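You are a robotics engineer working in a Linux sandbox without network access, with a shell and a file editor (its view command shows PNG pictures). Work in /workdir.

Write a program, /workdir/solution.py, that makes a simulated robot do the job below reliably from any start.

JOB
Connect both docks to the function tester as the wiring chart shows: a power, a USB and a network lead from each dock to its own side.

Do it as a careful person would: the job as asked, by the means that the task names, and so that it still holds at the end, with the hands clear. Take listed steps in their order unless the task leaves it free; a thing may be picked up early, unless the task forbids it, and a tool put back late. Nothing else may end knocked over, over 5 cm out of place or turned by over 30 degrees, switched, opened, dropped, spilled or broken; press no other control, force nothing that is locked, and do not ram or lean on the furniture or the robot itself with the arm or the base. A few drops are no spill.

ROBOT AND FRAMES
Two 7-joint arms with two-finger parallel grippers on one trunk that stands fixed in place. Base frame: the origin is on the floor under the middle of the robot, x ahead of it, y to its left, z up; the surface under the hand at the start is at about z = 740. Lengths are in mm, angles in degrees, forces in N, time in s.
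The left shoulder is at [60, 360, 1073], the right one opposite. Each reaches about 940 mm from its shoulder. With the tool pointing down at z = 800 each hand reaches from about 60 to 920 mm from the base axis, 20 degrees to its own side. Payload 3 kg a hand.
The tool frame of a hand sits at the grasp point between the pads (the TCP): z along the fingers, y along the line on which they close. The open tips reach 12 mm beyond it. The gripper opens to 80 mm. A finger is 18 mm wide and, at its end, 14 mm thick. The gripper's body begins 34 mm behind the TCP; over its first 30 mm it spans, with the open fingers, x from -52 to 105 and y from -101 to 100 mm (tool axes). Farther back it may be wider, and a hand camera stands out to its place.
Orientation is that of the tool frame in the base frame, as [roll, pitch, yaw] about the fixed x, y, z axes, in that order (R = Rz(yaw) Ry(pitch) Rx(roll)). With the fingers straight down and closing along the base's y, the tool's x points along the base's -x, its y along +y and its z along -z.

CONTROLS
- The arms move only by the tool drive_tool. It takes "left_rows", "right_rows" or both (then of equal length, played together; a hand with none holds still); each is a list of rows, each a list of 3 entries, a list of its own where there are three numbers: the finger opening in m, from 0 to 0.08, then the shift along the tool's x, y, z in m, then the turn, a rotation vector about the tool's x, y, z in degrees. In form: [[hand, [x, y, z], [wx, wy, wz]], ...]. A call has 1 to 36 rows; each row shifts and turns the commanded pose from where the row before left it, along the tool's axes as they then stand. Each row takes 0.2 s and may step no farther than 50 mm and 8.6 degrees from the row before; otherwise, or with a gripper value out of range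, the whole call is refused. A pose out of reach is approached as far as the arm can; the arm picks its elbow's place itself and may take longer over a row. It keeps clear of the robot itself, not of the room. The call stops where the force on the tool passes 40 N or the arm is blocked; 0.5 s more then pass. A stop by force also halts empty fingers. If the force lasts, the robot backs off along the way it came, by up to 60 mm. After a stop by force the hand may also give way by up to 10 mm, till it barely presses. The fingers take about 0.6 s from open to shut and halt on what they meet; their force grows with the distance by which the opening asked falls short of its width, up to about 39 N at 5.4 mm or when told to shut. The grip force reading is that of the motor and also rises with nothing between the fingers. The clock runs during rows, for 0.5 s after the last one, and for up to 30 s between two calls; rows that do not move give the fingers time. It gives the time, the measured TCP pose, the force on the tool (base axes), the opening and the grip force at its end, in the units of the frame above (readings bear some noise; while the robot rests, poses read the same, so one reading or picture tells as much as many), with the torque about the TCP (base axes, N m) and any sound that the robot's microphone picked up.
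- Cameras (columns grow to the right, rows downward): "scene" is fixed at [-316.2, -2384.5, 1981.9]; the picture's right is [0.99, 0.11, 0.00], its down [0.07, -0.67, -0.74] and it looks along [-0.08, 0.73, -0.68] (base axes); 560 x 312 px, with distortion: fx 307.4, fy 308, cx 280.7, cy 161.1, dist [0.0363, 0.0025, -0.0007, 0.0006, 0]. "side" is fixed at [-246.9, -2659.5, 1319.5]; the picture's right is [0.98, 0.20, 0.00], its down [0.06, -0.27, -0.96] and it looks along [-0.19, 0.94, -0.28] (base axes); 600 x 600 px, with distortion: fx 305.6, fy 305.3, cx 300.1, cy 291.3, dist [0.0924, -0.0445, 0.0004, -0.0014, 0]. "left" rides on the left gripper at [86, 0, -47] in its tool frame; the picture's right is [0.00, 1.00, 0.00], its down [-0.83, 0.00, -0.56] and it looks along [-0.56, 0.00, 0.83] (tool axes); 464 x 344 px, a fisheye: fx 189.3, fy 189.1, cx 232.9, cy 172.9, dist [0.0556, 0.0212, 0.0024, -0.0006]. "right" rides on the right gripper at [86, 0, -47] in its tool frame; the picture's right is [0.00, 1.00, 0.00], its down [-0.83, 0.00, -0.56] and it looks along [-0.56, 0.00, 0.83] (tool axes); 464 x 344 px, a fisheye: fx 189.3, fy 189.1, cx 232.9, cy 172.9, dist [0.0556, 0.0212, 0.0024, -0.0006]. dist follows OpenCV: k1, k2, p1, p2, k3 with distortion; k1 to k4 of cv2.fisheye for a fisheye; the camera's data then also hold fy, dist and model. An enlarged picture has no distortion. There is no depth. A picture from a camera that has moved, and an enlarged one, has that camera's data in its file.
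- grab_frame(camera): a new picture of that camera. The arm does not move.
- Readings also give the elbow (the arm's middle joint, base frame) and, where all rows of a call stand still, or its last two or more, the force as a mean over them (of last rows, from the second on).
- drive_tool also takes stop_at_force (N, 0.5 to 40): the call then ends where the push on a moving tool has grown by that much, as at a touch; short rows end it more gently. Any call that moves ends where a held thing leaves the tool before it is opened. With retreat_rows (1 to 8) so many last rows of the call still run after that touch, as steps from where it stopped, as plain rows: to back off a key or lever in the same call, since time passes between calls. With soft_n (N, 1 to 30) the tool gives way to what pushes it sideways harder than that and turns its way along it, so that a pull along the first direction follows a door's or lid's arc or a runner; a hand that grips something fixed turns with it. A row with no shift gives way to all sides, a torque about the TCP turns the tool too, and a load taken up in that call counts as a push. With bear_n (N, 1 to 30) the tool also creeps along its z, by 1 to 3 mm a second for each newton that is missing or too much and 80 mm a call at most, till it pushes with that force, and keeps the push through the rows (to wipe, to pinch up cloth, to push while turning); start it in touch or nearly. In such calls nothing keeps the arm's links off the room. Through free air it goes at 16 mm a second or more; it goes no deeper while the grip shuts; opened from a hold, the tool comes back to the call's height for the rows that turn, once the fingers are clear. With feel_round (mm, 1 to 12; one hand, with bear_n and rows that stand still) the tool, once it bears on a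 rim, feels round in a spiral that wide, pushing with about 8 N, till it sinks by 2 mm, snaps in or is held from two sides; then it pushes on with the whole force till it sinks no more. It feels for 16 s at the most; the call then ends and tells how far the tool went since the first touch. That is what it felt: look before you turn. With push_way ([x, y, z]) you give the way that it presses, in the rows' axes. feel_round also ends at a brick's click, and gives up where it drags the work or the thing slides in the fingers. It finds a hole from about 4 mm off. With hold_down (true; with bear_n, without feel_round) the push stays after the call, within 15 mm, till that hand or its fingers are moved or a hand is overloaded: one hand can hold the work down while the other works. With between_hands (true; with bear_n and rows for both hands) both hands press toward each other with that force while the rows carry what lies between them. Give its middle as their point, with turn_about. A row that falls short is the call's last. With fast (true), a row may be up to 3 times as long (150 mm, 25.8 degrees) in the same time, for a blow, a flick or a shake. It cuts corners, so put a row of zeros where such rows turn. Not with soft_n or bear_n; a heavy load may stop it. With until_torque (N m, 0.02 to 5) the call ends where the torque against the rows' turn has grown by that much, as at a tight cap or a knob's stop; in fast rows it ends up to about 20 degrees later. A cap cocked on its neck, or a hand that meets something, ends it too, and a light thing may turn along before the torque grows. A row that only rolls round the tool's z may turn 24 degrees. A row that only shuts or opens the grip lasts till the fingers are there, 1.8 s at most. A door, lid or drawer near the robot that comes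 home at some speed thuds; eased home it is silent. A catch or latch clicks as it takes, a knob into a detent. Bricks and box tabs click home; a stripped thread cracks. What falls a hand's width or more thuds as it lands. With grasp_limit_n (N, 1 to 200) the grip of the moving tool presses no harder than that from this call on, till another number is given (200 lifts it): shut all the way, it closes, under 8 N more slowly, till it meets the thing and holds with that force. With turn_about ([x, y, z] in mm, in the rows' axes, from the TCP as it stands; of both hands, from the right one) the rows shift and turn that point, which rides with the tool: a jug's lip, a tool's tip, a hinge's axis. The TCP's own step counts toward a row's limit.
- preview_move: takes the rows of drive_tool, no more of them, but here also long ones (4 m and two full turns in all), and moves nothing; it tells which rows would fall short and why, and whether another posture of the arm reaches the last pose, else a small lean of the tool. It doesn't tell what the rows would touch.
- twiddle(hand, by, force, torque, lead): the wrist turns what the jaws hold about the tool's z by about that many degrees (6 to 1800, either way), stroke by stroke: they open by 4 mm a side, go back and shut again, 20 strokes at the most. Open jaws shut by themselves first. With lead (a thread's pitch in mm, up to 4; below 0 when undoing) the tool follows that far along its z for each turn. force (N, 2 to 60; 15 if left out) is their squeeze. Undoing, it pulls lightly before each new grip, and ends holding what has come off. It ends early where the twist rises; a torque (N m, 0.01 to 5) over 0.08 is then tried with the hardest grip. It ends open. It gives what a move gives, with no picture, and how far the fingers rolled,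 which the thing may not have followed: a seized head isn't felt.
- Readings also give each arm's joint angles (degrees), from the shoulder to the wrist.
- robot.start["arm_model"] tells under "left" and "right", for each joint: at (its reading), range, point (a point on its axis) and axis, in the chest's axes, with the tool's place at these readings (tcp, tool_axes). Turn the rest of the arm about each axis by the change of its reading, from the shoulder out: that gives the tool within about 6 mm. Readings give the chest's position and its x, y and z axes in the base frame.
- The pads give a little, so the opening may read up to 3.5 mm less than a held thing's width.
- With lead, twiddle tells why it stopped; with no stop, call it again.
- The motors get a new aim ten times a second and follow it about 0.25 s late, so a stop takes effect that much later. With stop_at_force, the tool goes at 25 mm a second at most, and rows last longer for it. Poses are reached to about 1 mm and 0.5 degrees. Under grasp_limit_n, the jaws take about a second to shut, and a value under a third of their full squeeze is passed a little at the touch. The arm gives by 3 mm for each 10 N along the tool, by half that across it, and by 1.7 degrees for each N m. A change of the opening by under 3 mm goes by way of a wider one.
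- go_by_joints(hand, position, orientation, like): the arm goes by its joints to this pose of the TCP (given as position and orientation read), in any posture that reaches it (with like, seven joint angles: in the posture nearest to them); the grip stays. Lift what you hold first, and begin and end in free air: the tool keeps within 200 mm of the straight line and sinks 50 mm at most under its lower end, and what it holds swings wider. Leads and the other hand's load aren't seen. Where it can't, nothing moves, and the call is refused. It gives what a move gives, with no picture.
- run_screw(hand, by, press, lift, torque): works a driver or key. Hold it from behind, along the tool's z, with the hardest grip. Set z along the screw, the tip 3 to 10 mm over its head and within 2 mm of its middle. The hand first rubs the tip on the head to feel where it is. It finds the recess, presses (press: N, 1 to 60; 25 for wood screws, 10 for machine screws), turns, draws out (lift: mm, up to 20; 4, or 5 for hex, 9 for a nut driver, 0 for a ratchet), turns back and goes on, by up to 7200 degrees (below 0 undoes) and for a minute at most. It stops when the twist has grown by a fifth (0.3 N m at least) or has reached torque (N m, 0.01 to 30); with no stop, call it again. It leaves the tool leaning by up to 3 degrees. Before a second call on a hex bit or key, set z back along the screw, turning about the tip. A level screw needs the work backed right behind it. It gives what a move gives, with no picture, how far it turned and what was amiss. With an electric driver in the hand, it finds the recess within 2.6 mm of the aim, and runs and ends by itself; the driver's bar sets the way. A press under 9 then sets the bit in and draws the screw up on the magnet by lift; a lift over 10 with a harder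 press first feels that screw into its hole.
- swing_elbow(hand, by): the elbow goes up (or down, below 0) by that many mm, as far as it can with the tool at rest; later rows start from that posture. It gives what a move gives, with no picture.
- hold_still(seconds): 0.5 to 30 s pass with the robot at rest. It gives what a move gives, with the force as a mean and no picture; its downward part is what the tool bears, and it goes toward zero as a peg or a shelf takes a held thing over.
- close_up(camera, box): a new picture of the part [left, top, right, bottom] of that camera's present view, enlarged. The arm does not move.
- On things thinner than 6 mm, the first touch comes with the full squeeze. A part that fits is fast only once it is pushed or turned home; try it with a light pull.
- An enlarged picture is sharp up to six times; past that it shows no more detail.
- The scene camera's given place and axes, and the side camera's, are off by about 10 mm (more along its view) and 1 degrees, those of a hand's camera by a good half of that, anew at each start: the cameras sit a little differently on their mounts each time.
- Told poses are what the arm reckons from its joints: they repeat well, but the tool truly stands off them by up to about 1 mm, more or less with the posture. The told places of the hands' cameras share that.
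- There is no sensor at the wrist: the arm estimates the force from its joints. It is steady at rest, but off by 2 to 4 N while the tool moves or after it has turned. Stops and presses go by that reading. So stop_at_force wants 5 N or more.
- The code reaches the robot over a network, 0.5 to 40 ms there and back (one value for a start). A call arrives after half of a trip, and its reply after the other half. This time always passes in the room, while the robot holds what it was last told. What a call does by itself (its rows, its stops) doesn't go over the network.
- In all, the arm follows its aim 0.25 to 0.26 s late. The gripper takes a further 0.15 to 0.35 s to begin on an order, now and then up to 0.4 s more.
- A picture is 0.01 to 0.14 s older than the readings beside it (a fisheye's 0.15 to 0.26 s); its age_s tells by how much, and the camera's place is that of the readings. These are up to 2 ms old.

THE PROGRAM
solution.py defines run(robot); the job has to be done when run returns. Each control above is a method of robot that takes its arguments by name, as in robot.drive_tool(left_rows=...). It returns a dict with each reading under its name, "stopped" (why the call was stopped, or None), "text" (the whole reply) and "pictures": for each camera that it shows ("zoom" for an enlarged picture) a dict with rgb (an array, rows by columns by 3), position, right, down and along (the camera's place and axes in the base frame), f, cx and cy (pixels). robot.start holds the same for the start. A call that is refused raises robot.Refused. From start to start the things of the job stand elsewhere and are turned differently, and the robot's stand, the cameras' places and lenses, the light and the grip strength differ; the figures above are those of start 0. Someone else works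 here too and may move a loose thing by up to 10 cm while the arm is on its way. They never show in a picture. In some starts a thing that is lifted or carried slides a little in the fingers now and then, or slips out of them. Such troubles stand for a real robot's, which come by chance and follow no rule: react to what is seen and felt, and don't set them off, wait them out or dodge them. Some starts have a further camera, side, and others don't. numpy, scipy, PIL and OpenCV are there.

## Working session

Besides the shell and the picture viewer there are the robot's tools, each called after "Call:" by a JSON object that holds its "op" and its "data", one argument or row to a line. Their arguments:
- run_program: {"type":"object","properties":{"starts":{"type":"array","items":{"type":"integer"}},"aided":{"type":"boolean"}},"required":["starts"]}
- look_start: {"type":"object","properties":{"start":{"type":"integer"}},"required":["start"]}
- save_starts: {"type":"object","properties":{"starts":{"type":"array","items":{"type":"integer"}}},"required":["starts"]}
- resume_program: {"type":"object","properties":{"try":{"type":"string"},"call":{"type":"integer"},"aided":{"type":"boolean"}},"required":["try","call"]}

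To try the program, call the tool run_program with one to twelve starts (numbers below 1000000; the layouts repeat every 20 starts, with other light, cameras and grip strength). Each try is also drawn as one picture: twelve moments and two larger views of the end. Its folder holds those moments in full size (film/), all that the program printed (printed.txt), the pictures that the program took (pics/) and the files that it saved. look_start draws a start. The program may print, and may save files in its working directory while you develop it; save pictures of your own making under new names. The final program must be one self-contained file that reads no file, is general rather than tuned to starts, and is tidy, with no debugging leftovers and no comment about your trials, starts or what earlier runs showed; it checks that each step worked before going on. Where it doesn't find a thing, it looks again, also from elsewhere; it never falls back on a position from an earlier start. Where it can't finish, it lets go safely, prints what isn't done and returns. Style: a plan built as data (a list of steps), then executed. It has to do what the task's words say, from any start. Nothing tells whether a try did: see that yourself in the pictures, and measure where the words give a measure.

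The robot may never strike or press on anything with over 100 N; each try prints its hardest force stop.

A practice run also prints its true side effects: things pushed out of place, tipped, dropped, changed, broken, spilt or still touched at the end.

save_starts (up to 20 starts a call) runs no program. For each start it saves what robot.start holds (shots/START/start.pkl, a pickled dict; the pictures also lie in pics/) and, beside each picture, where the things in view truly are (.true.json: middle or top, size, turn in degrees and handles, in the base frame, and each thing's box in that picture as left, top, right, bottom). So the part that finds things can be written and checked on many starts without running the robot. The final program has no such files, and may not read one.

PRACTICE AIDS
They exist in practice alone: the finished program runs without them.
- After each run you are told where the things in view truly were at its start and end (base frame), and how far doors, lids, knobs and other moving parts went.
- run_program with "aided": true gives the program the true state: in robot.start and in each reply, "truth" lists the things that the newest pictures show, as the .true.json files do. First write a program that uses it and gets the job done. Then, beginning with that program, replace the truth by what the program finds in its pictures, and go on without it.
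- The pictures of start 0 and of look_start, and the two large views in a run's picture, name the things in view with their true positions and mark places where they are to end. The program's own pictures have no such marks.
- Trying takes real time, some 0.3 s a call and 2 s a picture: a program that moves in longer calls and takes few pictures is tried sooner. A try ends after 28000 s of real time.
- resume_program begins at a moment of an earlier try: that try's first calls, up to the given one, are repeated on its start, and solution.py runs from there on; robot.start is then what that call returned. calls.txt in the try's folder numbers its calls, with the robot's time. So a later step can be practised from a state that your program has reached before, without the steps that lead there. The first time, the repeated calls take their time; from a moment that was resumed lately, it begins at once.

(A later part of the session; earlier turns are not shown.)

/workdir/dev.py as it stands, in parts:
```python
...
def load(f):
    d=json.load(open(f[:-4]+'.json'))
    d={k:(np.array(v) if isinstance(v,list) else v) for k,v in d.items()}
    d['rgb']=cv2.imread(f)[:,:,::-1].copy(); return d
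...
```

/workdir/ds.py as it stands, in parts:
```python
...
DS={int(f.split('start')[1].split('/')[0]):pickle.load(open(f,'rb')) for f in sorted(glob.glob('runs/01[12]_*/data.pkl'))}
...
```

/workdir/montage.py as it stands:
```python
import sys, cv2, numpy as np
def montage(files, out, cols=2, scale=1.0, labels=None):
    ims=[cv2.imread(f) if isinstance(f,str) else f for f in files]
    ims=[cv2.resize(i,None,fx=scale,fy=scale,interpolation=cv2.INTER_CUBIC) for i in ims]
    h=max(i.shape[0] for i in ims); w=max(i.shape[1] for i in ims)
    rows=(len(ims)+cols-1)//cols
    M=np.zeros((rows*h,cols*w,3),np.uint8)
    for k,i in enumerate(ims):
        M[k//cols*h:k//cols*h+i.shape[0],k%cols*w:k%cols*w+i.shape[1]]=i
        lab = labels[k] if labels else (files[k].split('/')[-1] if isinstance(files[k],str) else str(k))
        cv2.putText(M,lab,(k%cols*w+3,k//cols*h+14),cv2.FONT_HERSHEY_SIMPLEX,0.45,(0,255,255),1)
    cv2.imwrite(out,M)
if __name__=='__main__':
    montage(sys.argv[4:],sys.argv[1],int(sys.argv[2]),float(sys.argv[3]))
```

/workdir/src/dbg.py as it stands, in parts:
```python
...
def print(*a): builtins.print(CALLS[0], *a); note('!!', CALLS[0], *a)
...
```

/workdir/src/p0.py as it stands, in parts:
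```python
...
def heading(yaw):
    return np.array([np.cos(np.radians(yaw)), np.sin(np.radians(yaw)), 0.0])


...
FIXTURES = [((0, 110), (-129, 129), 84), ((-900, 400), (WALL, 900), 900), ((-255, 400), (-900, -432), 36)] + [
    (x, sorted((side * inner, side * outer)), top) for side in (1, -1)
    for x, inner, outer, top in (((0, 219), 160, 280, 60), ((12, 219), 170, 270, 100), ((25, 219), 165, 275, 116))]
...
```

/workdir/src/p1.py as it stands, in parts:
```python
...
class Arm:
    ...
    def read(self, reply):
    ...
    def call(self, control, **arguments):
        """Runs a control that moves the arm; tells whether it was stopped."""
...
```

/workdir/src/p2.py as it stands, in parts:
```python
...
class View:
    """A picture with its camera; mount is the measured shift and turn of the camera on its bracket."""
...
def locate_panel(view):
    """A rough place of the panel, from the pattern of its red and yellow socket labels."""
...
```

```bash
cd /workdir && cat runs/016_start10/log.txt | cut -c1-220 | grep -v '^    pic' | head -220
```

```text
calibrated 39 [ -3.54   5.8   -4.89  -0.32  -0.03   0.41 629.21   9.65 774.85  -0.02] 0.17
calibrated 42 [  3.72   5.18   9.09   0.47   0.77  -0.28 628.8   10.01 776.39   0.01] 0.17
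stock power [[[-77.0, -170.0], [-82.0, -118.0]], [[-74.0, 28.0], [-86.0, 79.0]]]
stock USB [[[-97.0, -17.0], [-95.0, -68.0]], [[-88.0, 257.0], [-106.0, 305.0]]]
stock network [[[-30.0, -306.0], [-32.0, -359.0]], [[-134.0, 123.0], [-154.0, 171.0]]]
== right power [-104.0, -184.0]
found [([-82.0, -118.0], 6, 1.4), ([-78.0, -170.0], 0, 1.4)] 1
 plug [ -83. -118.] 5 fit 0.99 -> -104.0 0.0
  grasp: cost 0.0 open 24 yaw 5 z -0.9 width 11.3
  held: lift -0.5 (0.15) pitch -0.9 (0.17)
  push: [-2.3 -0.4 -0. ] False
  feel: [-1.2 -0.2 -0. ] True
== right power [-184.0]
found [([-76.0, -169.0], -6, 1.4), ([-22.0, -87.0], 0, 1.0), ([-22.0, -109.0], -6, 0.96), ([-74.0, -86.0], -180, 0.88), ([-153.0, -65.0], 144, 0.82)] 1
 plug [ -77. -169.] -7 fit 0.98 -> -184.0 0.0
  grasp: cost 0.0 open 24 yaw -7 z -1.0 width 11.3
  held: lift 0.0 (0.17) pitch -1.2 (0.17)
  push: [-0.3 -0.2 -0.1] True
== right USB [-68.0, -220.0]
found [([-97.0, -17.0], 0, 1.4), ([-96.0, -68.0], 0, 1.39)] 1
 plug [-96. -68.] 1 fit 0.93 -> -220.0 0.0
  grasp: cost 0.0 open 29 yaw 1 z -1.0 width 16.3
  held: lift -0.7 (0.24) pitch -0.4 (0.08)
  push: [-2.7  0.1 -0.4] False
  feel: [ 1.7 -0.2 -0.2] True
== right USB [-68.0]
found [([-93.0, -22.0], 54, 1.4)] 1
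 plug [-92. -23.] 51 fit 0.90 -> -68.0 0.5
  grasp: cost 0.5 open 33 yaw 43 z -0.9 width 16.3
  held: lift -0.7 (0.27) pitch -0.8 (0.09)
  push: [-3.1 -0.2 -0.6] False
  feel: [ 1.4 -0.6 -0.1] True
== right network [-32.0, -256.0]
found [([-30.0, -359.0], -6, 1.4), ([-27.0, -307.0], -6, 1.4)] 1
 plug [ -29. -306.] -3 fit 0.99 -> -32.0 0.0
  grasp: cost 0.0 open 27 yaw -3 z -0.8 width 14.5
  held: lift -0.4 (0.31) pitch -0.7 (0.19)
  push: [-3.7 -0.1 -0.3] False
  feel: [ 0.6 -0.2 -0.2] True
== right network [-256.0]
found [([-79.0, -248.0], -42, 1.4)] 1
 plug [ -78. -249.] -45 fit 0.99 -> -256.0 0.0
  grasp: cost 0.0 open 27 yaw -45 z -0.9 width 14.5
  held: lift -0.8 (0.20) pitch -1.0 (0.28)
  push: [-3.2 -0.  -0.2] False
  feel: [ 0.6 -0.1 -0.1] True
inspect {-104.0: np.float64(8.0), -68.0: np.float64(0.0), -32.0: np.float64(0.25)}
inspect {-184.0: np.float64(6.5), -220.0: np.float64(0.0), -256.0: np.float64(3.25)}
inspect {-104.0: np.float64(6.75), -68.0: np.float64(0.0), -32.0: np.float64(0.25)}
inspect {-184.0: np.float64(6.75), -220.0: np.float64(0.0), -256.0: np.float64(4.0)}
inspect {-104.0: np.float64(6.5), -68.0: np.float64(0.0), -32.0: np.float64(0.5)}
inspect {-184.0: np.float64(7.0), -220.0: np.float64(0.25), -256.0: np.float64(3.75)}
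!! 441 inspect right: not every plug is seen to be seated
inspect {-104.0: np.float64(6.5), -68.0: np.float64(0.25), -32.0: np.float64(0.5)}
inspect {-184.0: np.float64(7.0), -220.0: np.float64(0.25), -256.0: np.float64(4.0)}
inspect {-104.0: np.float64(6.75), -68.0: np.float64(0.25), -32.0: np.float64(0.5)}
inspect {-184.0: np.float64(7.0), -220.0: np.float64(0.25), -256.0: np.float64(3.75)}
inspect {-104.0: np.float64(6.5), -68.0: np.float64(0.25), -32.0: np.float64(0.5)}
inspect {-184.0: np.float64(7.0), -220.0: np.float64(0.25), -256.0: np.float64(3.75)}
!! 562 inspect right: not every plug is seen to be seated
== left power [104.0, 184.0]
found [([-74.0, 28.0], 12, 1.4), ([-87.0, 78.0], 12, 1.4)] 1
 plug [-87.  79.] 14 fit 0.99 -> 184.0 0.0
  grasp: cost 0.0 open 24 yaw 14 z 0.9 width 11.3
  held: lift 0.2 (0.10) pitch -0.9 (0.18)
  push: [-4.   0.3 -0.1] False
  feel: [0.1 0.1 0.4] True
== left power [104.0]
found [([-70.0, 36.0], -36, 1.4), ([-22.0, 196.0], 0, 0.95), ([-22.0, 176.0], 0, 0.91), ([-157.0, 180.0], -180, 0.88), ([-184.0, 165.0], -150, 0.81)] 1
 plug [-70.  36.] -36 fit 0.99 -> 104.0 0.0
  grasp: cost 0.0 open 24 yaw -36 z 1.0 width 11.3
  held: lift -0.2 (0.36) pitch -0.4 (0.39)
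  push: [ 1.3  0.2 -0.1] True
== left USB [68.0, 220.0]
found [([-89.0, 257.0], 18, 1.38), ([-107.0, 305.0], 18, 1.37)] 1
 plug [-90. 257.] 20 fit 0.99 -> 68.0 0.0
  grasp: cost 0.0 open 29 yaw 20 z 0.8 width 16.3
  held: lift -0.4 (0.20) pitch 0.0 (0.04)
  push: [ 0.2 -0.1  0. ] True
== left USB [220.0]
found [([-103.0, 300.0], 66, 1.36)] 1
 plug [-103.  299.] 66 fit 0.99 -> 220.0 0.0
  grasp: cost 0.0 open 29 yaw 66 z 0.9 width 16.3
  held: lift 0.0 (0.32) pitch -1.6 (0.06)
  push: [-4.4  0.3 -0.1] False
  feel: [-0.3  0.   0.4] True
== left network [32.0, 256.0]
found [([-134.0, 123.0], 24, 1.25), ([-153.0, 167.0], 18, 0.92), ([-21.0, -40.0], 12, 0.8)] 5
 plug [-134.  123.] 23 fit 0.99 -> 32.0 2.8
  grasp: cost 2.8 open 20 yaw 23 z 3.9 width 14.5
  held: lift 3.8 (0.19) pitch 6.6 (0.06)
  push: [-6.4  0.2 -0.6] False
  feel: [-5.   1.4  0.8] False
  held: lift 3.1 (0.17) pitch 5.0 (0.14)
  push: [-5.3  0.3 -0.7] False
  feel: [-4.2  1.3 -0. ] False
  lay down at [-165.   60.] 23
!! 780 left network lead: the network plug did not snap in
== left network [32.0, 256.0]
found [([-150.0, 170.0], 48, 1.4), ([-150.0, 56.0], 24, 1.27), ([-49.0, -45.0], -174, 0.8), ([-21.0, -40.0], 12, 0.81)] 1
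 plug [-149.  170.] 46 fit 0.99 -> 256.0 1.5
  grasp: cost 1.5 open 23 yaw 46 z 4.3 width 14.3
  held: lift -0.0 (0.12) pitch -1.1 (0.18)
  push: [ 0.1  0.1 -0.3] True
== left network [32.0]
found [([-163.0, 97.0], -42, 1.39), ([-44.0, -43.0], -180, 0.8)] 1
 plug [-163.   97.] -39 fit 0.97 -> 32.0 2.3
  grasp: cost 2.3 open 23 yaw -47 z 5.3 width 13.6
!! 849 left network lead: the plug slipped from the fingers
== left network [32.0]
found [([-70.0, 53.0], -138, 1.08), ([-53.0, 58.0], -18, 1.02), ([-47.0, 246.0], -162, 0.82), ([-63.0, 238.0], 60, 0.8), ([-92.0, 109.0], -84, 0.8), ([-49.0, -45.0], -174, 0.8), ([-21.0, -40.0], 12, 0.81)] 3
 plug [-58.  59.] -9 fit 0.87 -> 32.0 3.7
   * 878 l [566.4  68.8 758.3] F [1.7 0.8 4. ] w 19.6 stopped in row 10 (left hand): the force on the tool changed by as much as was asked; the commanded pose now l ['heard: pop']
  grasp: cost 3.7 open 20 yaw -9 z 4.6 width 13.3
!! 880 left network lead: the fingers shut to 13.3 mm instead of 15 mm
== left network [32.0]
found [([-63.0, 59.0], -12, 1.38), ([-45.0, 246.0], -162, 0.83), ([-98.0, 112.0], -90, 0.82), ([-21.0, -40.0], 12, 0.81), ([-99.0, 150.0], 90, 0.8)] 1
 plug [-66.  59.] -11 fit 0.97 -> 32.0 1.7
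  grasp: cost 1.7 open 27 yaw -11 z 4.0 width 13.3
!! 906 left network lead: the fingers shut to 13.3 mm instead of 15 mm
== left network [32.0]
found [([-60.0, 64.0], -12, 1.36), ([-42.0, 248.0], 48, 0.82), ([-100.0, 114.0], -90, 0.82), ([-49.0, -45.0], -174, 0.8), ([-21.0, -40.0], 12, 0.81)] 1
 plug [-64.  64.] -11 fit 0.97 -> 32.0 1.0
  draw out by 4.0 at 32.0
  grasp: cost 4.5 open 20 yaw -21 z 2.7 width 3.0
  lay down at [-75.  30.] -11
== left network [32.0]
found [([-76.0, 57.0], -30, 1.4), ([-49.0, 245.0], 54, 0.81), ([-21.0, -40.0], 12, 0.86)] 1
 plug [-75.  57.] -31 fit 0.98 -> 32.0 0.8
  draw out by 4.0 at 32.0
  grasp: cost 5.5 open 20 yaw -31 z 1.7 width 4.1
  lay down at [-90.  30.] -25
== left network [32.0]
found [([-87.0, 43.0], -36, 1.4), ([-49.0, 245.0], 54, 0.82), ([-21.0, -40.0], 12, 0.81)] 1
 plug [-88.  44.] -32 fit 0.98 -> 32.0 0.2
  grasp: cost 0.2 open 27 yaw -32 z 1.3 width 14.5
  held: lift 0.9 (0.15) pitch -10.2 (0.06)
  lay down at [-120.   45.] -25
!! 1006 left network lead: the plug sits askew in the fingers
== left network [32.0]
found [([-121.0, 60.0], -30, 1.4), ([-46.0, 249.0], 42, 0.81), ([-21.0, -40.0], 12, 0.81)] 1
 plug [-123.   60.] -32 fit 0.99 -> 32.0 0.6
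  grasp: cost 0.6 open 27 yaw -32 z 4.3 width 14.5
  held: lift -0.9 (0.23) pitch -4.7 (0.12)
  push: [-2.   0.3 -0.4] False
  feel: [ 4.6  0.5 -2.9] True
inspect {104.0: np.float64(7.0), 68.0: None, 32.0: np.float64(11.75)}
inspect {184.0: np.float64(7.0), 220.0: np.float64(0.25), 256.0: np.float64(0.75)}
== left USB [68.0]
found [([-43.0, 29.0], -36, 1.34)] 1
 plug [-41.  30.] -31 fit 0.84 -> 68.0 2.8
  grasp: cost 2.8 open 36 yaw -15 z 3.6 width 16.3
  lay down at [-75.  45.] -25
!! 1100 left USB lead: the lead is caught
== left USB [68.0]
found [([-75.0, 43.0], -36, 1.39)] 1
 plug [-75.  44.] -34 fit 0.90 -> 68.0 0.0
  grasp: cost 0.0 open 29 yaw -34 z 1.0 width 16.3
  push: [-2.9 -0.1 -0.4] False
  feel: [ 0.9 -0.1 -0.2] True
inspect {104.0: np.float64(6.5), 32.0: np.float64(0.25), 68.0: np.float64(0.25)}
inspect {184.0: np.float64(6.75), 220.0: np.float64(0.25), 256.0: np.float64(0.75)}
inspect {104.0: np.float64(7.0), 32.0: np.float64(0.75), 68.0: np.float64(0.75)}
inspect {184.0: np.float64(7.0), 220.0: np.float64(0.5), 256.0: np.float64(0.75)}
!! 1217 inspect left: not every plug is seen to be seated
inspect {104.0: np.float64(6.75), 32.0: np.float64(0.25), 68.0: np.float64(0.25)}
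inspect {184.0: np.float64(7.0), 220.0: np.float64(0.25), 256.0: np.float64(0.75)}
inspect {104.0: np.float64(7.0), 32.0: np.float64(0.5), 68.0: np.float64(0.25)}
inspect {184.0: np.float64(7.0), 220.0: np.float64(0.25), 256.0: np.float64(0.75)}
inspect {104.0: np.float64(7.0), 32.0: np.float64(0.5), 68.0: np.float64(0.5)}
inspect {184.0: np.float64(7.0), 220.0: np.float64(0.25), 256.0: np.float64(0.75)}
!! 1308 inspect left: not every plug is seen to be seated
inspect {-104.0: np.float64(6.25), -68.0: np.float64(0.25), -32.0: np.float64(0.5)}
inspect {-184.0: np.float64(6.5), -220.0: np.float64(0.0), -256.0: np.float64(3.75)}
inspect {-104.0: np.float64(6.25), -68.0: np.float64(0.0), -32.0: np.float64(0.5)}
inspect {-184.0: np.float64(7.0), -220.0: np.float64(0.25), -256.0: np.float64(3.5)}
inspect {-104.0: np.float64(6.75), -68.0: np.float64(0.0), -32.0: np.float64(0.25)}
inspect {-184.0: np.float64(7.0), -220.0: np.float64(0.25), -256.0: np.float64(4.0)}
!! 1434 inspect right: not every plug is seen to be seated
inspect {-104.0: np.float64(6.25), -68.0: np.float64(0.0), -32.0: np.float64(0.25)}
inspect {-184.0: np.float64(7.0), -220.0: np.float64(0.25), -256.0: np.float64(3.5)}
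inspect {-104.0: np.float64(6.5), -68.0: np.float64(0.0), -32.0: np.float64(0.5)}
inspect {-184.0: np.float64(6.75), -220.0: np.float64(0.25), -256.0: np.float64(4.0)}
inspect {-104.0: np.float64(6.25), -68.0: np.float64(0.0), -32.0: np.float64(0.25)}
inspect {-184.0: np.float64(6.75), -220.0: np.float64(0.0), -256.0: np.float64(4.0)}
!! 1555 inspect right: not every plug is seen to be seated
!! 1561 Not done: inspect right
!! 1561 Not done: inspect left
!! 1561 Not done: inspect right
```

View /workdir/runs/016_start10/film.png

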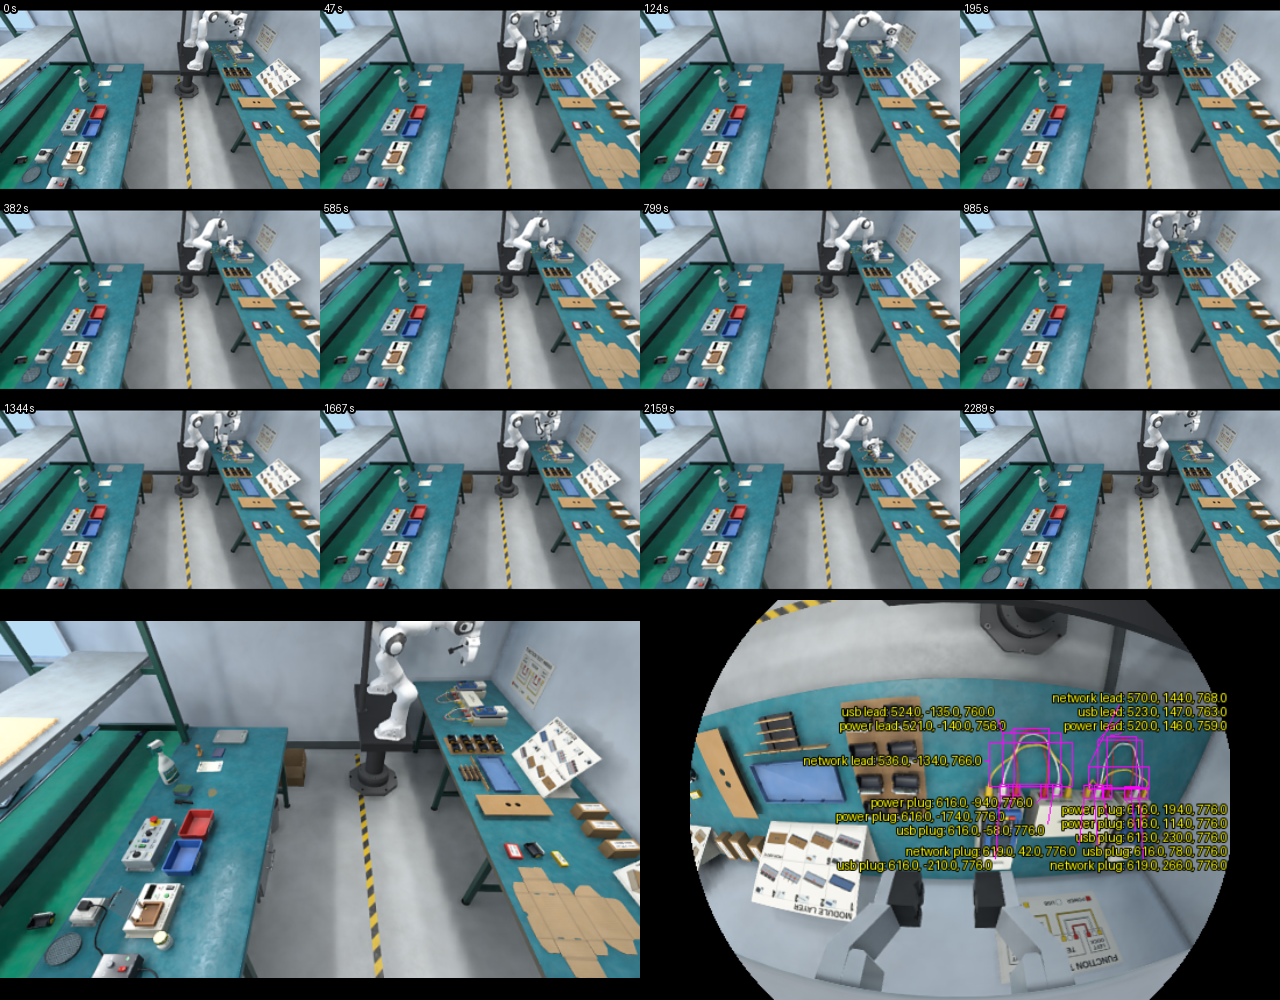

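```bash
cd /workdir && grep -n -B2 'inspect {' runs/016_start10/log.txt | head -12; ls runs/016_start10/pics | sed -n '1,400p' | tr '\n' ' ' | cut -c1-3000
```

```text
104-  feel: [ 0.6 -0.1 -0.1] True
105-    pic 327
106:inspect {-104.0: np.float64(8.0), -68.0: np.float64(0.0), -32.0: np.float64(0.25)}
107-    pic 331
108:inspect {-184.0: np.float64(6.5), -220.0: np.float64(0.0), -256.0: np.float64(3.25)}
109-    pic 367
110:inspect {-104.0: np.float64(6.75), -68.0: np.float64(0.0), -32.0: np.float64(0.25)}
111-    pic 371
112:inspect {-184.0: np.float64(6.75), -220.0: np.float64(0.0), -256.0: np.float64(4.0)}
113-    pic 407
114:inspect {-104.0: np.float64(6.5), -68.0: np.float64(0.0), -32.0: np.float64(0.5)}
115-    pic 411
000_left.json 000_left.png 000_right.json 000_right.png 000_scene.json 000_scene.png 000_side.json 000_side.png 008_left.json 008_left.png 014_zoom.json 014_zoom.png 017_zoom.json 017_zoom.png 023_zoom.json 023_zoom.png 029_zoom.json 029_zoom.png 036_zoom.json 036_zoom.png 041_zoom.json 041_zoom.png 046_zoom.json 046_zoom.png 050_zoom.json 050_zoom.png 057_zoom.json 057_zoom.png 062_zoom.json 062_zoom.png 067_zoom.json 067_zoom.png 078_zoom.json 078_zoom.png 082_zoom.json 082_zoom.png 087_zoom.json 087_zoom.png 093_zoom.json 093_zoom.png 099_zoom.json 099_zoom.png 1009_zoom.json 1009_zoom.png 1013_zoom.json 1013_zoom.png 1017_zoom.json 1017_zoom.png 1037_zoom.json 1037_zoom.png 1041_zoom.json 1041_zoom.png 1046_zoom.json 1046_zoom.png 104_zoom.json 104_zoom.png 1059_zoom.json 1059_zoom.png 1061_zoom.json 1061_zoom.png 1063_zoom.json 1063_zoom.png 1076_zoom.json 1076_zoom.png 1080_zoom.json 1080_zoom.png 1084_zoom.json 1084_zoom.png 1096_zoom.json 1096_zoom.png 1098_zoom.json 1098_zoom.png 109_zoom.json 109_zoom.png 1100_zoom.json 1100_zoom.png 1112_zoom.json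 1112_zoom.png 1116_zoom.json 1116_zoom.png 113_zoom.json 113_zoom.png 1140_zoom.json 1140_zoom.png 1144_zoom.json 1144_zoom.png 1149_zoom.json 1149_zoom.png 1172_zoom.json 1172_zoom.png 1176_zoom.json 1176_zoom.png 1181_zoom.json 1181_zoom.png 1193_zoom.json 1193_zoom.png 1195_zoom.json 1195_zoom.png 1197_zoom.json 1197_zoom.png 120_zoom.json 120_zoom.png 1231_zoom.json 1231_zoom.png 1235_zoom.json 1235_zoom.png 125_zoom.json 125_zoom.png 1261_zoom.json 1261_zoom.png 1265_zoom.json 1265_zoom.png 1293_zoom.json 1293_zoom.png 1297_zoom.json 1297_zoom.png 130_zoom.json 130_zoom.png 1323_zoom.json 1323_zoom.png 1327_zoom.json 1327_zoom.png 1354_zoom.json 1354_zoom.png 1358_zoom.json 1358_zoom.png 136_zoom.json 136_zoom.png 1390_zoom.json 1390_zoom.png 1394_zoom.json 1394_zoom.png 140_zoom.json 140_zoom.png 1431_zoom.json 1431_zoom.png 1435_zoom.json 1435_zoom.png 145_zoom.json 145_zoom.png 1471_zoom.json 1471_zoom.png 1475_zoom.json 1475_zoom.png 1513_zoom.json 1513_zoom.png 1517_zoom.json 1517_zoom.png 1554_zoom.json 1554_zoom.png 1558_zoom.json 1558_zoom.png 158_zoom.json 158_zoom.png 1594_zoom.json 1594_zoom.png 1598_zoom.json 1598_zoom.png 160_zoom.json 160_zoom.png 162_zoom.json 162_zoom.png 175_zoom.json 175_zoom.png 180_zoom.json 180_zoom.png 184_zoom.json 184_zoom.png 198_zoom.json 198_zoom.png 200_zoom.json 200_zoom.png 202_zoom.json 202_zoom.png 213_zoom.json 213_zoom.png 218_zoom.json 218_zoom.png 222_zoom.json 222_zoom.png 236_zoom.json 236_zoom.png 238_zoom.json 238_zoom.png 240_zoom.json 240_zoom.png 252_zoom.json 252_zoom.png 256_zoom.json 256_zoom.png 262_zoom.json 262_zoom.png 275_zoom.json 275_zoom.png 277_zoom.json 277_zoom.png 279_zoom.json 279_zoom.png 291_zoom.json 291_zoom.png 296_zoom.json 296_zoom.png 300_zoom.json 300_zoom.png 314_zoom.json 314_zoom.png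 316_zoom.json 316_zoom.png 318_zoom.json 318_zoom.png 330_zoom.json 330_zoom.png 334_zoom.json 334_zoom.png 338_zoom.js
```

```bash
cd /workdir && awk '/== left network/{f=1} f' runs/016_start10/log.txt | cut -c1-110 | head -70 | tr '\n' '|' | sed 's/|    pic / p/g' | tr '|' '\n'
```

```text
== left network [32.0, 256.0] p714 p718 p722 p726 p730 p736
found [([-134.0, 123.0], 24, 1.25), ([-153.0, 167.0], 18, 0.92), ([-21.0, -40.0], 12, 0.8)] 5 p741
 plug [-134.  123.] 23 fit 0.99 -> 32.0 2.8
  grasp: cost 2.8 open 20 yaw 23 z 3.9 width 14.5 p753 p755 p757
  held: lift 3.8 (0.19) pitch 6.6 (0.06)
  push: [-6.4  0.2 -0.6] False
  feel: [-5.   1.4  0.8] False p764 p766 p768
  held: lift 3.1 (0.17) pitch 5.0 (0.14)
  push: [-5.3  0.3 -0.7] False
  feel: [-4.2  1.3 -0. ] False
  lay down at [-165.   60.] 23
!! 780 left network lead: the network plug did not snap in
== left network [32.0, 256.0] p786 p790
found [([-150.0, 170.0], 48, 1.4), ([-150.0, 56.0], 24, 1.27), ([-49.0, -45.0], -174, 0.8), ([-21.0, -40.0], 1 p794
 plug [-149.  170.] 46 fit 0.99 -> 256.0 1.5
  grasp: cost 1.5 open 23 yaw 46 z 4.3 width 14.3 p809 p811 p813
  held: lift -0.0 (0.12) pitch -1.1 (0.18)
  push: [ 0.1  0.1 -0.3] True
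== left network [32.0] p823 p827
found [([-163.0, 97.0], -42, 1.39), ([-44.0, -43.0], -180, 0.8)] 1 p831
 plug [-163.   97.] -39 fit 0.97 -> 32.0 2.3
  grasp: cost 2.3 open 23 yaw -47 z 5.3 width 13.6 p845 p847 p849
!! 849 left network lead: the plug slipped from the fingers
== left network [32.0] p856 p860 p864 p868
found [([-70.0, 53.0], -138, 1.08), ([-53.0, 58.0], -18, 1.02), ([-47.0, 246.0], -162, 0.82), ([-63.0, 238.0], p872
 plug [-58.  59.] -9 fit 0.87 -> 32.0 3.7
   * 878 l [566.4  68.8 758.3] F [1.7 0.8 4. ] w 19.6 stopped in row 10 (left hand): the force on the tool cha
  grasp: cost 3.7 open 20 yaw -9 z 4.6 width 13.3
!! 880 left network lead: the fingers shut to 13.3 mm instead of 15 mm
== left network [32.0] p890 p894
found [([-63.0, 59.0], -12, 1.38), ([-45.0, 246.0], -162, 0.83), ([-98.0, 112.0], -90, 0.82), ([-21.0, -40.0], p898
 plug [-66.  59.] -11 fit 0.97 -> 32.0 1.7
  grasp: cost 1.7 open 27 yaw -11 z 4.0 width 13.3
!! 906 left network lead: the fingers shut to 13.3 mm instead of 15 mm
== left network [32.0] p916 p920
```

```bash
cd /workdir && D=runs/016_start10; head -20 $D/calls.txt | cut -c1-150; echo; grep -c . $D/calls.txt; grep '^    pic' $D/log.txt | awk '{print $2}' | head -80 | tr '\n' ' '; echo; ls $D/pics/*zoom.png | sed 's/.*\///; s/_.*//' | sort -n | head -80 | tr '\n' ' '
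```

```text
1 1.4 s go_by_joints
2 2.5 s go_by_joints
3 4.1 s go_by_joints
4 5.2 s go_by_joints
5 6.5 s go_by_joints
6 7.5 s hold_still
7 7.5 s grab_frame
8 10.0 s go_by_joints
9 11.5 s go_by_joints
10 12.7 s go_by_joints
11 13.8 s hold_still
12 13.8 s close_up
13 15.1 s go_by_joints
14 16.1 s hold_still
15 16.1 s close_up
16 17.8 s go_by_joints
17 18.9 s go_by_joints
18 20.2 s go_by_joints
19 21.2 s hold_still
20 21.2 s close_up

1561
12 15 20 25 31 35 39 43 49 53 57 66 69 74 79 84 88 92 96 102 106 110 115 119 123 134 136 138 149 153 157 169 171 173 183 187 191 203 205 207 218 222 227 239 241 243 254 258 262 275 277 279 290 294 298 311 313 315 327 331 367 371 407 411 448 452 488 492 528 532 573 577 581 593 595 597 608 612 617 629 
014 017 023 029 036 041 046 050 057 062 067 078 082 087 093 099 104 109 113 120 125 130 136 140 145 158 160 162 175 180 184 198 200 202 213 218 222 236 238 240 252 256 262 275 277 279 291 296 300 314 316 318 330 334 338 352 354 357 369 374 412 416 454 458 497 501 539 543 580 585 627 631 635 648 650 652 663 667 672 685 
```

```bash
cd /workdir && cat > pics.py <<'EOF'
"""python3 pics.py RUN cols scale call... : montage of the zoom pictures taken at those calls (a-b for ranges)"""
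import sys, glob, os, json, cv2, numpy as np
from montage import montage
def table(run):
    D = glob.glob('runs/%s*' % run)[0]
    calls = [int(l.split()[1]) for l in open(D + '/log.txt') if l.startswith('    pic')]
    files = sorted(glob.glob(D + '/pics/*_zoom.png'), key=lambda f: int(os.path.basename(f).split('_')[0]))
    return dict(zip(calls, files[len(files) - len(calls):]))
def picture(f):
    p = json.load(open(f[:-4] + '.json'))
    p = {k: (np.array(v) if isinstance(v, list) else v) for k, v in p.items()}
    p['rgb'] = cv2.imread(f)[..., ::-1].copy()
    return p
if __name__ == '__main__':
    T = table(sys.argv[1]); want = []
    for a in sys.argv[4:]:
        lo, hi = (a.split('-') * 2)[:2] if '-' in a else (a, a)
        want += [c for c in T if int(lo) <= c <= int(hi)]
    ims = []
    for c in want:
        im = cv2.imread(T[c]); s = float(sys.argv[3]) * 448 / max(im.shape[:2])
        ims.append(cv2.resize(im, None, fx=s, fy=s, interpolation=cv2.INTER_AREA if s < 1 else cv2.INTER_CUBIC))
    montage(ims, 'v/a.png', int(sys.argv[2]), 1, [str(c) for c in want])
EOF
cat > lg.sh <<'EOF'
# compact log of a run
tr '\n' '|' < $(ls -d runs/$1*)/log.txt | sed 's/|    pic / p/g; s/np.float64//g' | tr '|' '\n' | cut -c1-${2:-170}
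EOF
python3 pics.py 016 2 1.3 327 331; cat runs/016_start10/pics/330_zoom.json
```

```text
{"position": [438.9, -49.1, 1067.4], "right": [0.003, 1.0, -0.0008], "down": [0.8966, -0.0024, 0.4428], "along": [0.4428, -0.0021, -0.8966], "f": 376.9, "cx": 243.2, "cy": 388.0, "age_s": 0.227}
```

View /workdir/v/a.png

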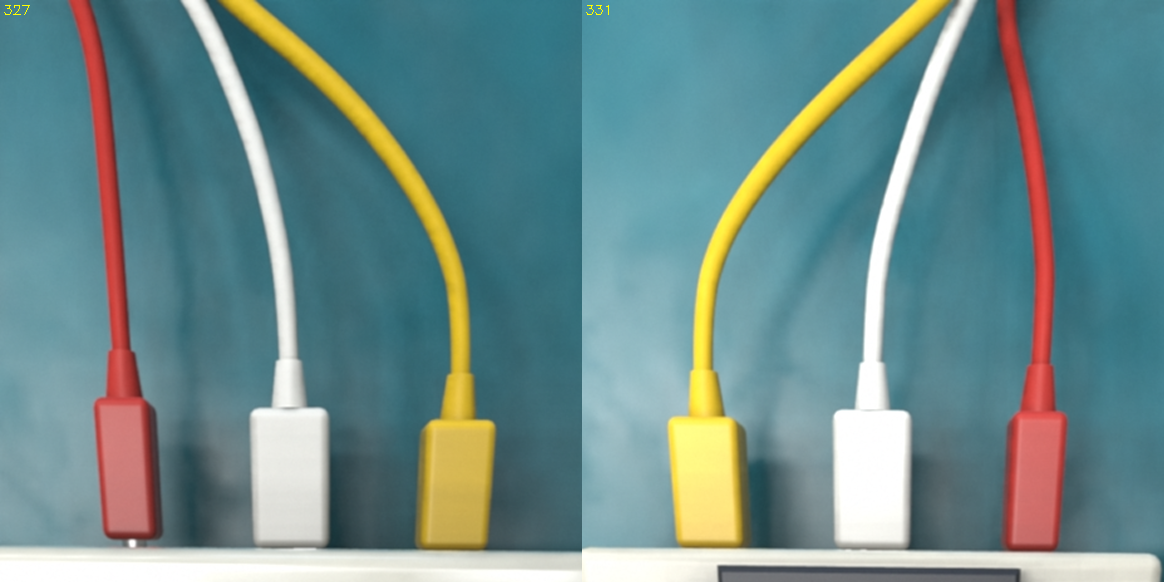

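```bash
cd /workdir && python3 pics.py 016 4 0.72 718 741 753-768 794 809-813 831 845-849
```

```text
(no output)
```

View /workdir/v/a.png

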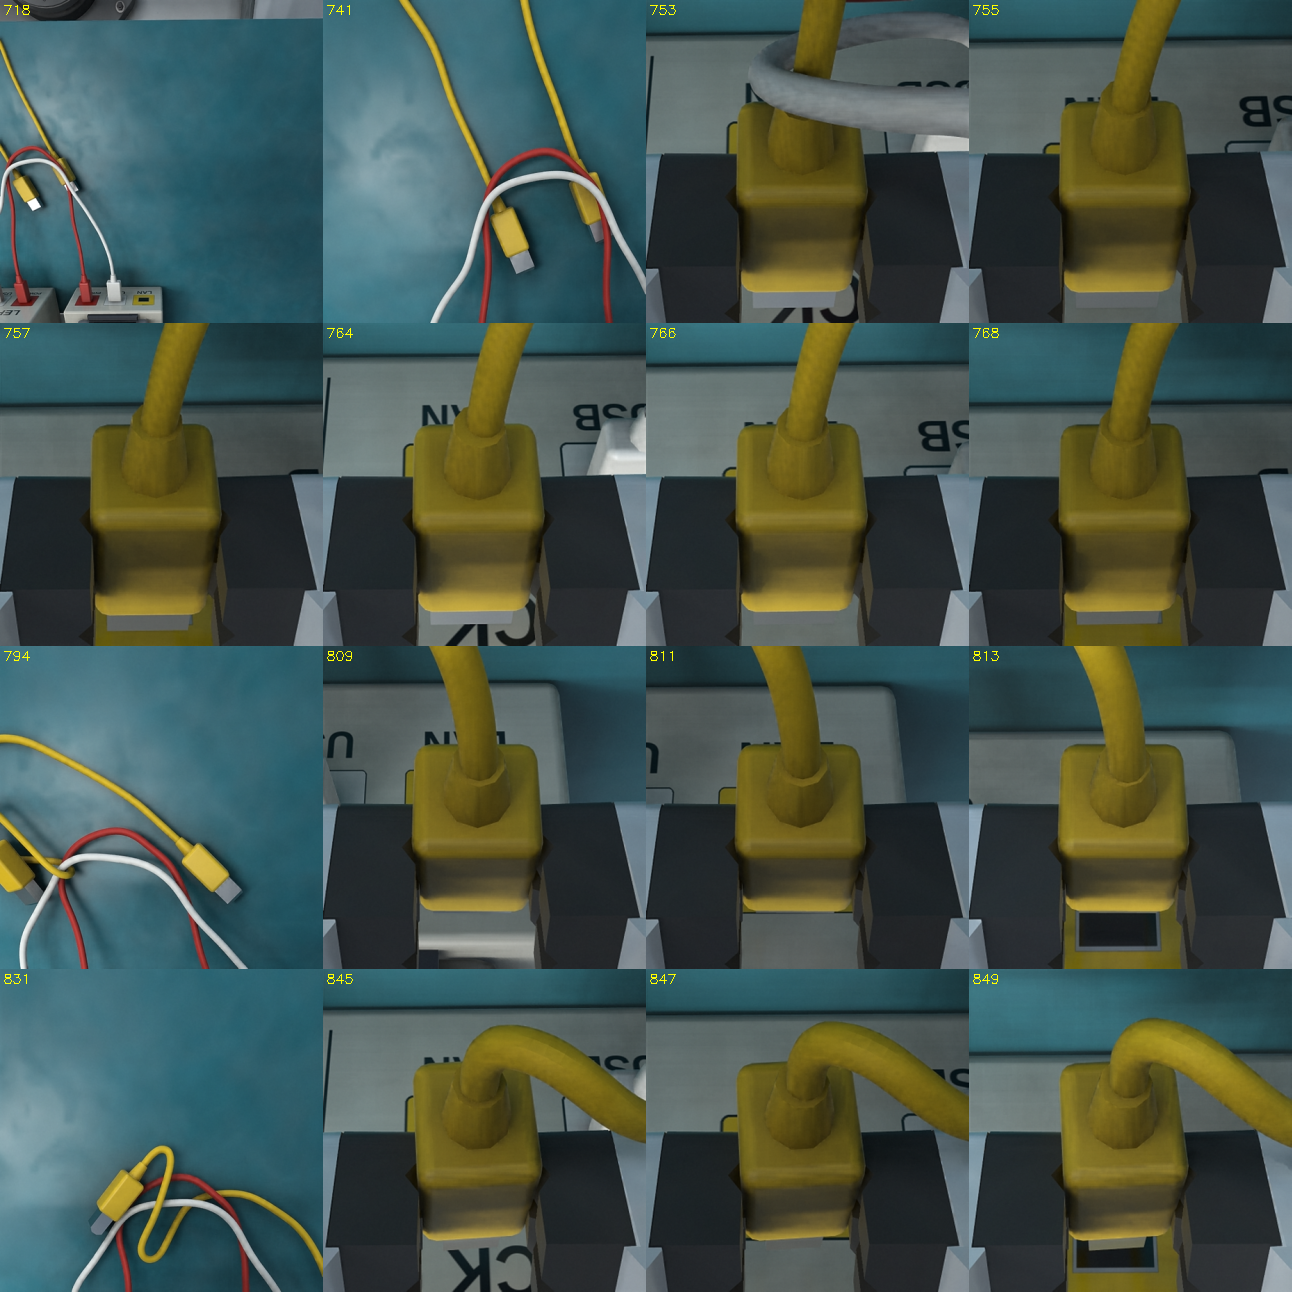

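```bash
cd /workdir && stat -c '%y %n' runs/016_start10/log.txt runs/016_start10/film.png; ls shots | head -30 | tr '\n' ' '; ls shots/3 shots/3/pics; python3 - <<'EOF'
import json,glob
for f in glob.glob('shots/3/pics/*.true.json')+glob.glob('shots/3/*.true.json'):
    d=json.load(open(f)); print(f, len(d)); 
    for t in (d if isinstance(d,list) else d.get('things',d))[:3]: print('  ',t)
EOF
```

```text
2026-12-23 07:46:40.235712126 +0000 runs/016_start10/log.txt
1970-01-01 00:00:00.000000000 +0000 runs/016_start10/film.png
0 1 10 11 12 13 14 15 16 17 18 19 2 3 4 5 6 7 8 9 shots/3:
pics
start.pkl

shots/3/pics:
000_left.json
000_left.png
000_left.true.json
000_right.json
000_right.png
000_right.true.json
000_scene.json
000_scene.png
000_scene.true.json
000_side.json
000_side.png
000_side.true.json
shots/3/pics/000_side.true.json 2
   {'name': 'power lead', 'centre': [517.0, 26.0, 747.0], 'corners': [[461.0, 21.0, 749.0], [490.0, -24.0, 742.0], [597.0, 45.0, 746.0], [569.0, 89.0, 746.0]], 'top_z': 757.0, 'box': [390, 124, 409, 134]}
   {'name': 'power plug', 'centre': [587.0, 100.0, 746.0], 'size': [12.0, 12.0, 46.0], 'yaw': -57.0, 'tilt': 90, 'foot_top_z': [740.0, 752.0]}
   {'name': 'power plug', 'centre': [615.0, 57.0, 746.0], 'size': [12.0, 12.0, 46.0], 'yaw': -57.0, 'tilt': 90, 'foot_top_z': [740.0, 752.0]}
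shots/3/pics/000_scene.true.json 2
   {'name': 'power lead', 'centre': [517.0, 26.0, 747.0], 'corners': [[461.0, 21.0, 749.0], [490.0, -24.0, 742.0], [597.0, 45.0, 746.0], [569.0, 89.0, 746.0]], 'top_z': 757.0}
   {'name': 'power plug', 'centre': [587.0, 100.0, 746.0], 'size': [12.0, 12.0, 46.0], 'yaw': -57.0, 'tilt': 90, 'foot_top_z': [740.0, 752.0]}
   {'name': 'power plug', 'centre': [615.0, 57.0, 746.0], 'size': [12.0, 12.0, 46.0], 'yaw': -57.0, 'tilt': 90, 'foot_top_z': [740.0, 752.0]}
shots/3/pics/000_right.true.json 2
   {'name': 'power lead', 'centre': [517.0, 26.0, 747.0], 'corners': [[461.0, 21.0, 749.0], [490.0, -24.0, 742.0], [597.0, 45.0, 746.0], [569.0, 89.0, 746.0]], 'top_z': 757.0, 'box': [366, 56, 412, 131]}
   {'name': 'power plug', 'centre': [587.0, 100.0, 746.0], 'size': [12.0, 12.0, 46.0], 'yaw': -57.0, 'tilt': 90, 'foot_top_z': [740.0, 752.0], 'box': [399, 117, 407, 134]}
   {'name': 'power plug', 'centre': [615.0, 57.0, 746.0], 'size': [12.0, 12.0, 46.0], 'yaw': -57.0, 'tilt': 90, 'foot_top_z': [740.0, 752.0], 'box': [382, 127, 391, 143]}
shots/3/pics/000_left.true.json 2
   {'name': 'power lead', 'centre': [517.0, 26.0, 747.0], 'corners': [[461.0, 21.0, 749.0], [490.0, -24.0, 742.0], [597.0, 45.0, 746.0], [569.0, 89.0, 746.0]], 'top_z': 757.0, 'box': [107, 26, 174, 100]}
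   {'name': 'power plug', 'centre': [587.0, 100.0, 746.0], 'size': [12.0, 12.0, 46.0], 'yaw': -57.0, 'tilt': 90, 'foot_top_z': [740.0, 752.0], 'box': [164, 78, 181, 98]}
   {'name': 'power plug', 'centre': [615.0, 57.0, 746.0], 'size': [12.0, 12.0, 46.0], 'yaw': -57.0, 'tilt': 90, 'foot_top_z': [740.0, 752.0], 'box': [149, 92, 165, 111]}
```

```bash
cd /workdir && cat > lay.py <<'EOF'
import json,glob,numpy as np,cv2,pickle
def layout(s):
    out={}
    for f in glob.glob('shots/%d/pics/*.true.json'%s):
        d=json.load(open(f)); d=d if isinstance(d,list) else d['things']
        for t in d: out[(t['name'],tuple(t['centre']))]=t
    return list(out.values())
if __name__=='__main__':
    for s in range(20):
        L=layout(s); print(s,[(t['name'],t['centre'][:2]) for t in L if 'plug' not in t['name'] and 'lead' not in t['name']][:3], sum('plug' in t['name'] for t in L))
EOF
python3 lay.py; ls v; cat ds.py | head -40
```

```text
0 [] 10
1 [] 10
2 [] 10
3 [] 10
4 [] 10
5 [] 10
6 [] 10
7 [] 10
8 [] 10
9 [] 10
10 [] 10
11 [] 10
12 [] 10
13 [] 10
14 [] 10
15 [] 10
16 [] 10
17 [] 10
18 [] 10
19 [] 10
a.png
b.png
c.png
import pickle,glob,time
for f in ('p0','p1','p2','p3'):
    try: exec(open(f'src/{f}.py').read())
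    except FileNotFoundError: pass
from montage import montage
np.set_printoptions(precision=2, suppress=True, linewidth=200)
def note(*a): print(*a)
DS={int(f.split('start')[1].split('/')[0]):pickle.load(open(f,'rb')) for f in sorted(glob.glob('runs/01[12]_*/data.pkl'))}
def show(im): return np.nan_to_num(im).clip(0,255).astype(np.uint8)[:,:,::-1].copy()
```

```bash
cd /workdir && cat > t11.py <<'EOF'
exec(open('ds.py').read())
from lay import layout
import json
PAN={}
ims=[]
for s in range(20):
    st=pickle.load(open('shots/%d/start.pkl'%s,'rb'))
    best=None
    for cam in ('left','right'):
        try:
            p=locate_panel(View(st['pictures'][cam],np.zeros(6))); best=p; break
        except Trouble: pass
    L=layout(s)
    pl=[t for t in L if 'plug' in t['name']]
    if best is None:
        print(s,'no panel'); continue
    o=np.array([529+50*round((best.origin[0]-529)/50),10+50*round((best.origin[1]-10)/50)])
    PAN[s]=o.tolist()
    print(s,best.origin.round(),o)
json.dump(PAN,open('pan.json','w'))
EOF
python3 t11.py
```

```text
0 [579.   5. 776.] [579  10]
1 no panel
2 [690.   2. 776.] [679  10]
3 [681.   8. 776.] [679  10]
4 no panel
5 [675.  17. 776.] [679  10]
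6 [531.  14. 776.] [529  10]
7 no panel
8 [675. 113. 776.] [679 110]
9 no panel
10 no panel
11 [672.  59. 776.] [679  60]
12 [675.   8. 776.] [679  10]
13 [621.   2. 776.] [629  10]
14 no panel
15 [537.  59. 776.] [529  60]
16 [675.   5. 776.] [679  10]
17 [669.  14. 776.] [679  10]
18 no panel
19 [624.  98. 776.] [629 110]
```

```bash
cd /workdir && grep -h -i 'panel\|fit' runs/01[12]_*/printed.txt | head -20; python3 - <<'EOF'
exec(open('ds.py').read())
print(DS[1].keys(), type(DS[1]['left']) if 'left' in DS[1] else '')
for k,v in DS[1].items():
    print(k, type(v), v.keys() if isinstance(v,dict) else len(v))
from lay import layout
for s in (14,18,1,4,7,9): print(s, np.mean([t['centre'] for t in layout(s) if 'plug' in t['name']],0))
for s in (0,2,3,8,15,19): print(s, np.mean([t['centre'] for t in layout(s) if 'plug' in t['name']],0))
EOF
```

```text
dict_keys(['left', 'right']) <class 'dict'>
left <class 'dict'> dict_keys(['first', 'cal', 'mount', 'panel', 'tops'])
right <class 'dict'> dict_keys(['first', 'cal', 'mount', 'panel', 'tops'])
14 [428.3  62.6 745.5]
18 [426.2  61.  745.4]
1 [455.6  61.9 745.4]
4 [445.6 125.3 745.4]
7 [444.3  63.3 745.4]
9 [545.8  52.  745.4]
0 [463.   49.6 745.4]
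2 [589.4  49.8 745.4]
3 [570.9  37.9 745.4]
8 [585.3 155.6 745.5]
15 [442.  109.3 745.5]
19 [538.8 167.4 745.4]
```

```bash
cd /workdir && cat > t12.py <<'EOF'
exec(open('ds.py').read())
from lay import layout
import json
PAN={int(k):v for k,v in json.load(open('pan.json')).items()}
for s in DS:
    p=DS[s]['left']['panel']; o=np.array(p[:2] if not hasattr(p,'origin') else p.origin[:2])
    PAN[s]=[529+50*round((o[0]-529)/50),10+50*round((o[1]-10)/50)]
PAN.setdefault(14,[529,10]); PAN.setdefault(18,[529,10])
json.dump(PAN,open('pan.json','w'))
COL={'power':(60,60,230),'usb':(255,255,255),'network':(0,220,240)}
def bez(a,b,h):
    t=np.linspace(0,1,30)[:,None]
    P=[np.array([-37,a]),np.array([-37-h,a]),np.array([-37-h,b]),np.array([-37,b])]
    return (1-t)**3*P[0]+3*t*(1-t)**2*P[1]+3*t*t*(1-t)*P[2]+t**3*P[3]
ims=[]
S=0.62
for s in range(20):
    im=np.full((int(380*S),int(1000*S),3),(90,70,30),np.uint8)
    def px(p): p=np.atleast_2d(p); return np.stack([(530-p[:,1])*S,(80-p[:,0])*S],1).astype(np.int32)
    o=np.array(PAN[s])
    for (x0,x1),(y0,y1),top in FIXTURES[:1]+FIXTURES[3:]:
        a,b=px([[x0,y0],[x1,y1]]); cv2.rectangle(im,tuple(map(int,a)),tuple(map(int,b)),(150,150,150),-1)
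    for side in (1,-1):
        for n,(a,b),h in (('power',(104,184),175),('usb',(68,220),160),('network',(32,256),120)):
            cv2.polylines(im,[px(bez(side*a,side*b,h))],False,tuple(c*0.55 for c in COL[n]),1)
    for t in layout(s):
        c=np.array(t['centre'][:2])-o; col=COL[t['name'].split()[0]]
        if 'plug' in t['name']:
            h=heading(t['yaw']+90)[:2]; cv2.polylines(im,[px([c-14*h,c+20*h])],False,col,6); cv2.polylines(im,[px([c,c-120*h])],False,col,1)
        elif t['name'].startswith('network') and c[1]<150: cv2.circle(im,tuple(map(int,px(c)[0])),3,col,-1)
    ims.append(im)
montage(ims[:10],'v/a.png',2,1,[f'{s} {PAN[s]}' for s in range(10)])
montage(ims[10:],'v/b.png',2,1,[f'{s} {PAN[s]}' for s in range(10,20)])
EOF
python3 t12.py
```

```text
(no output)
```

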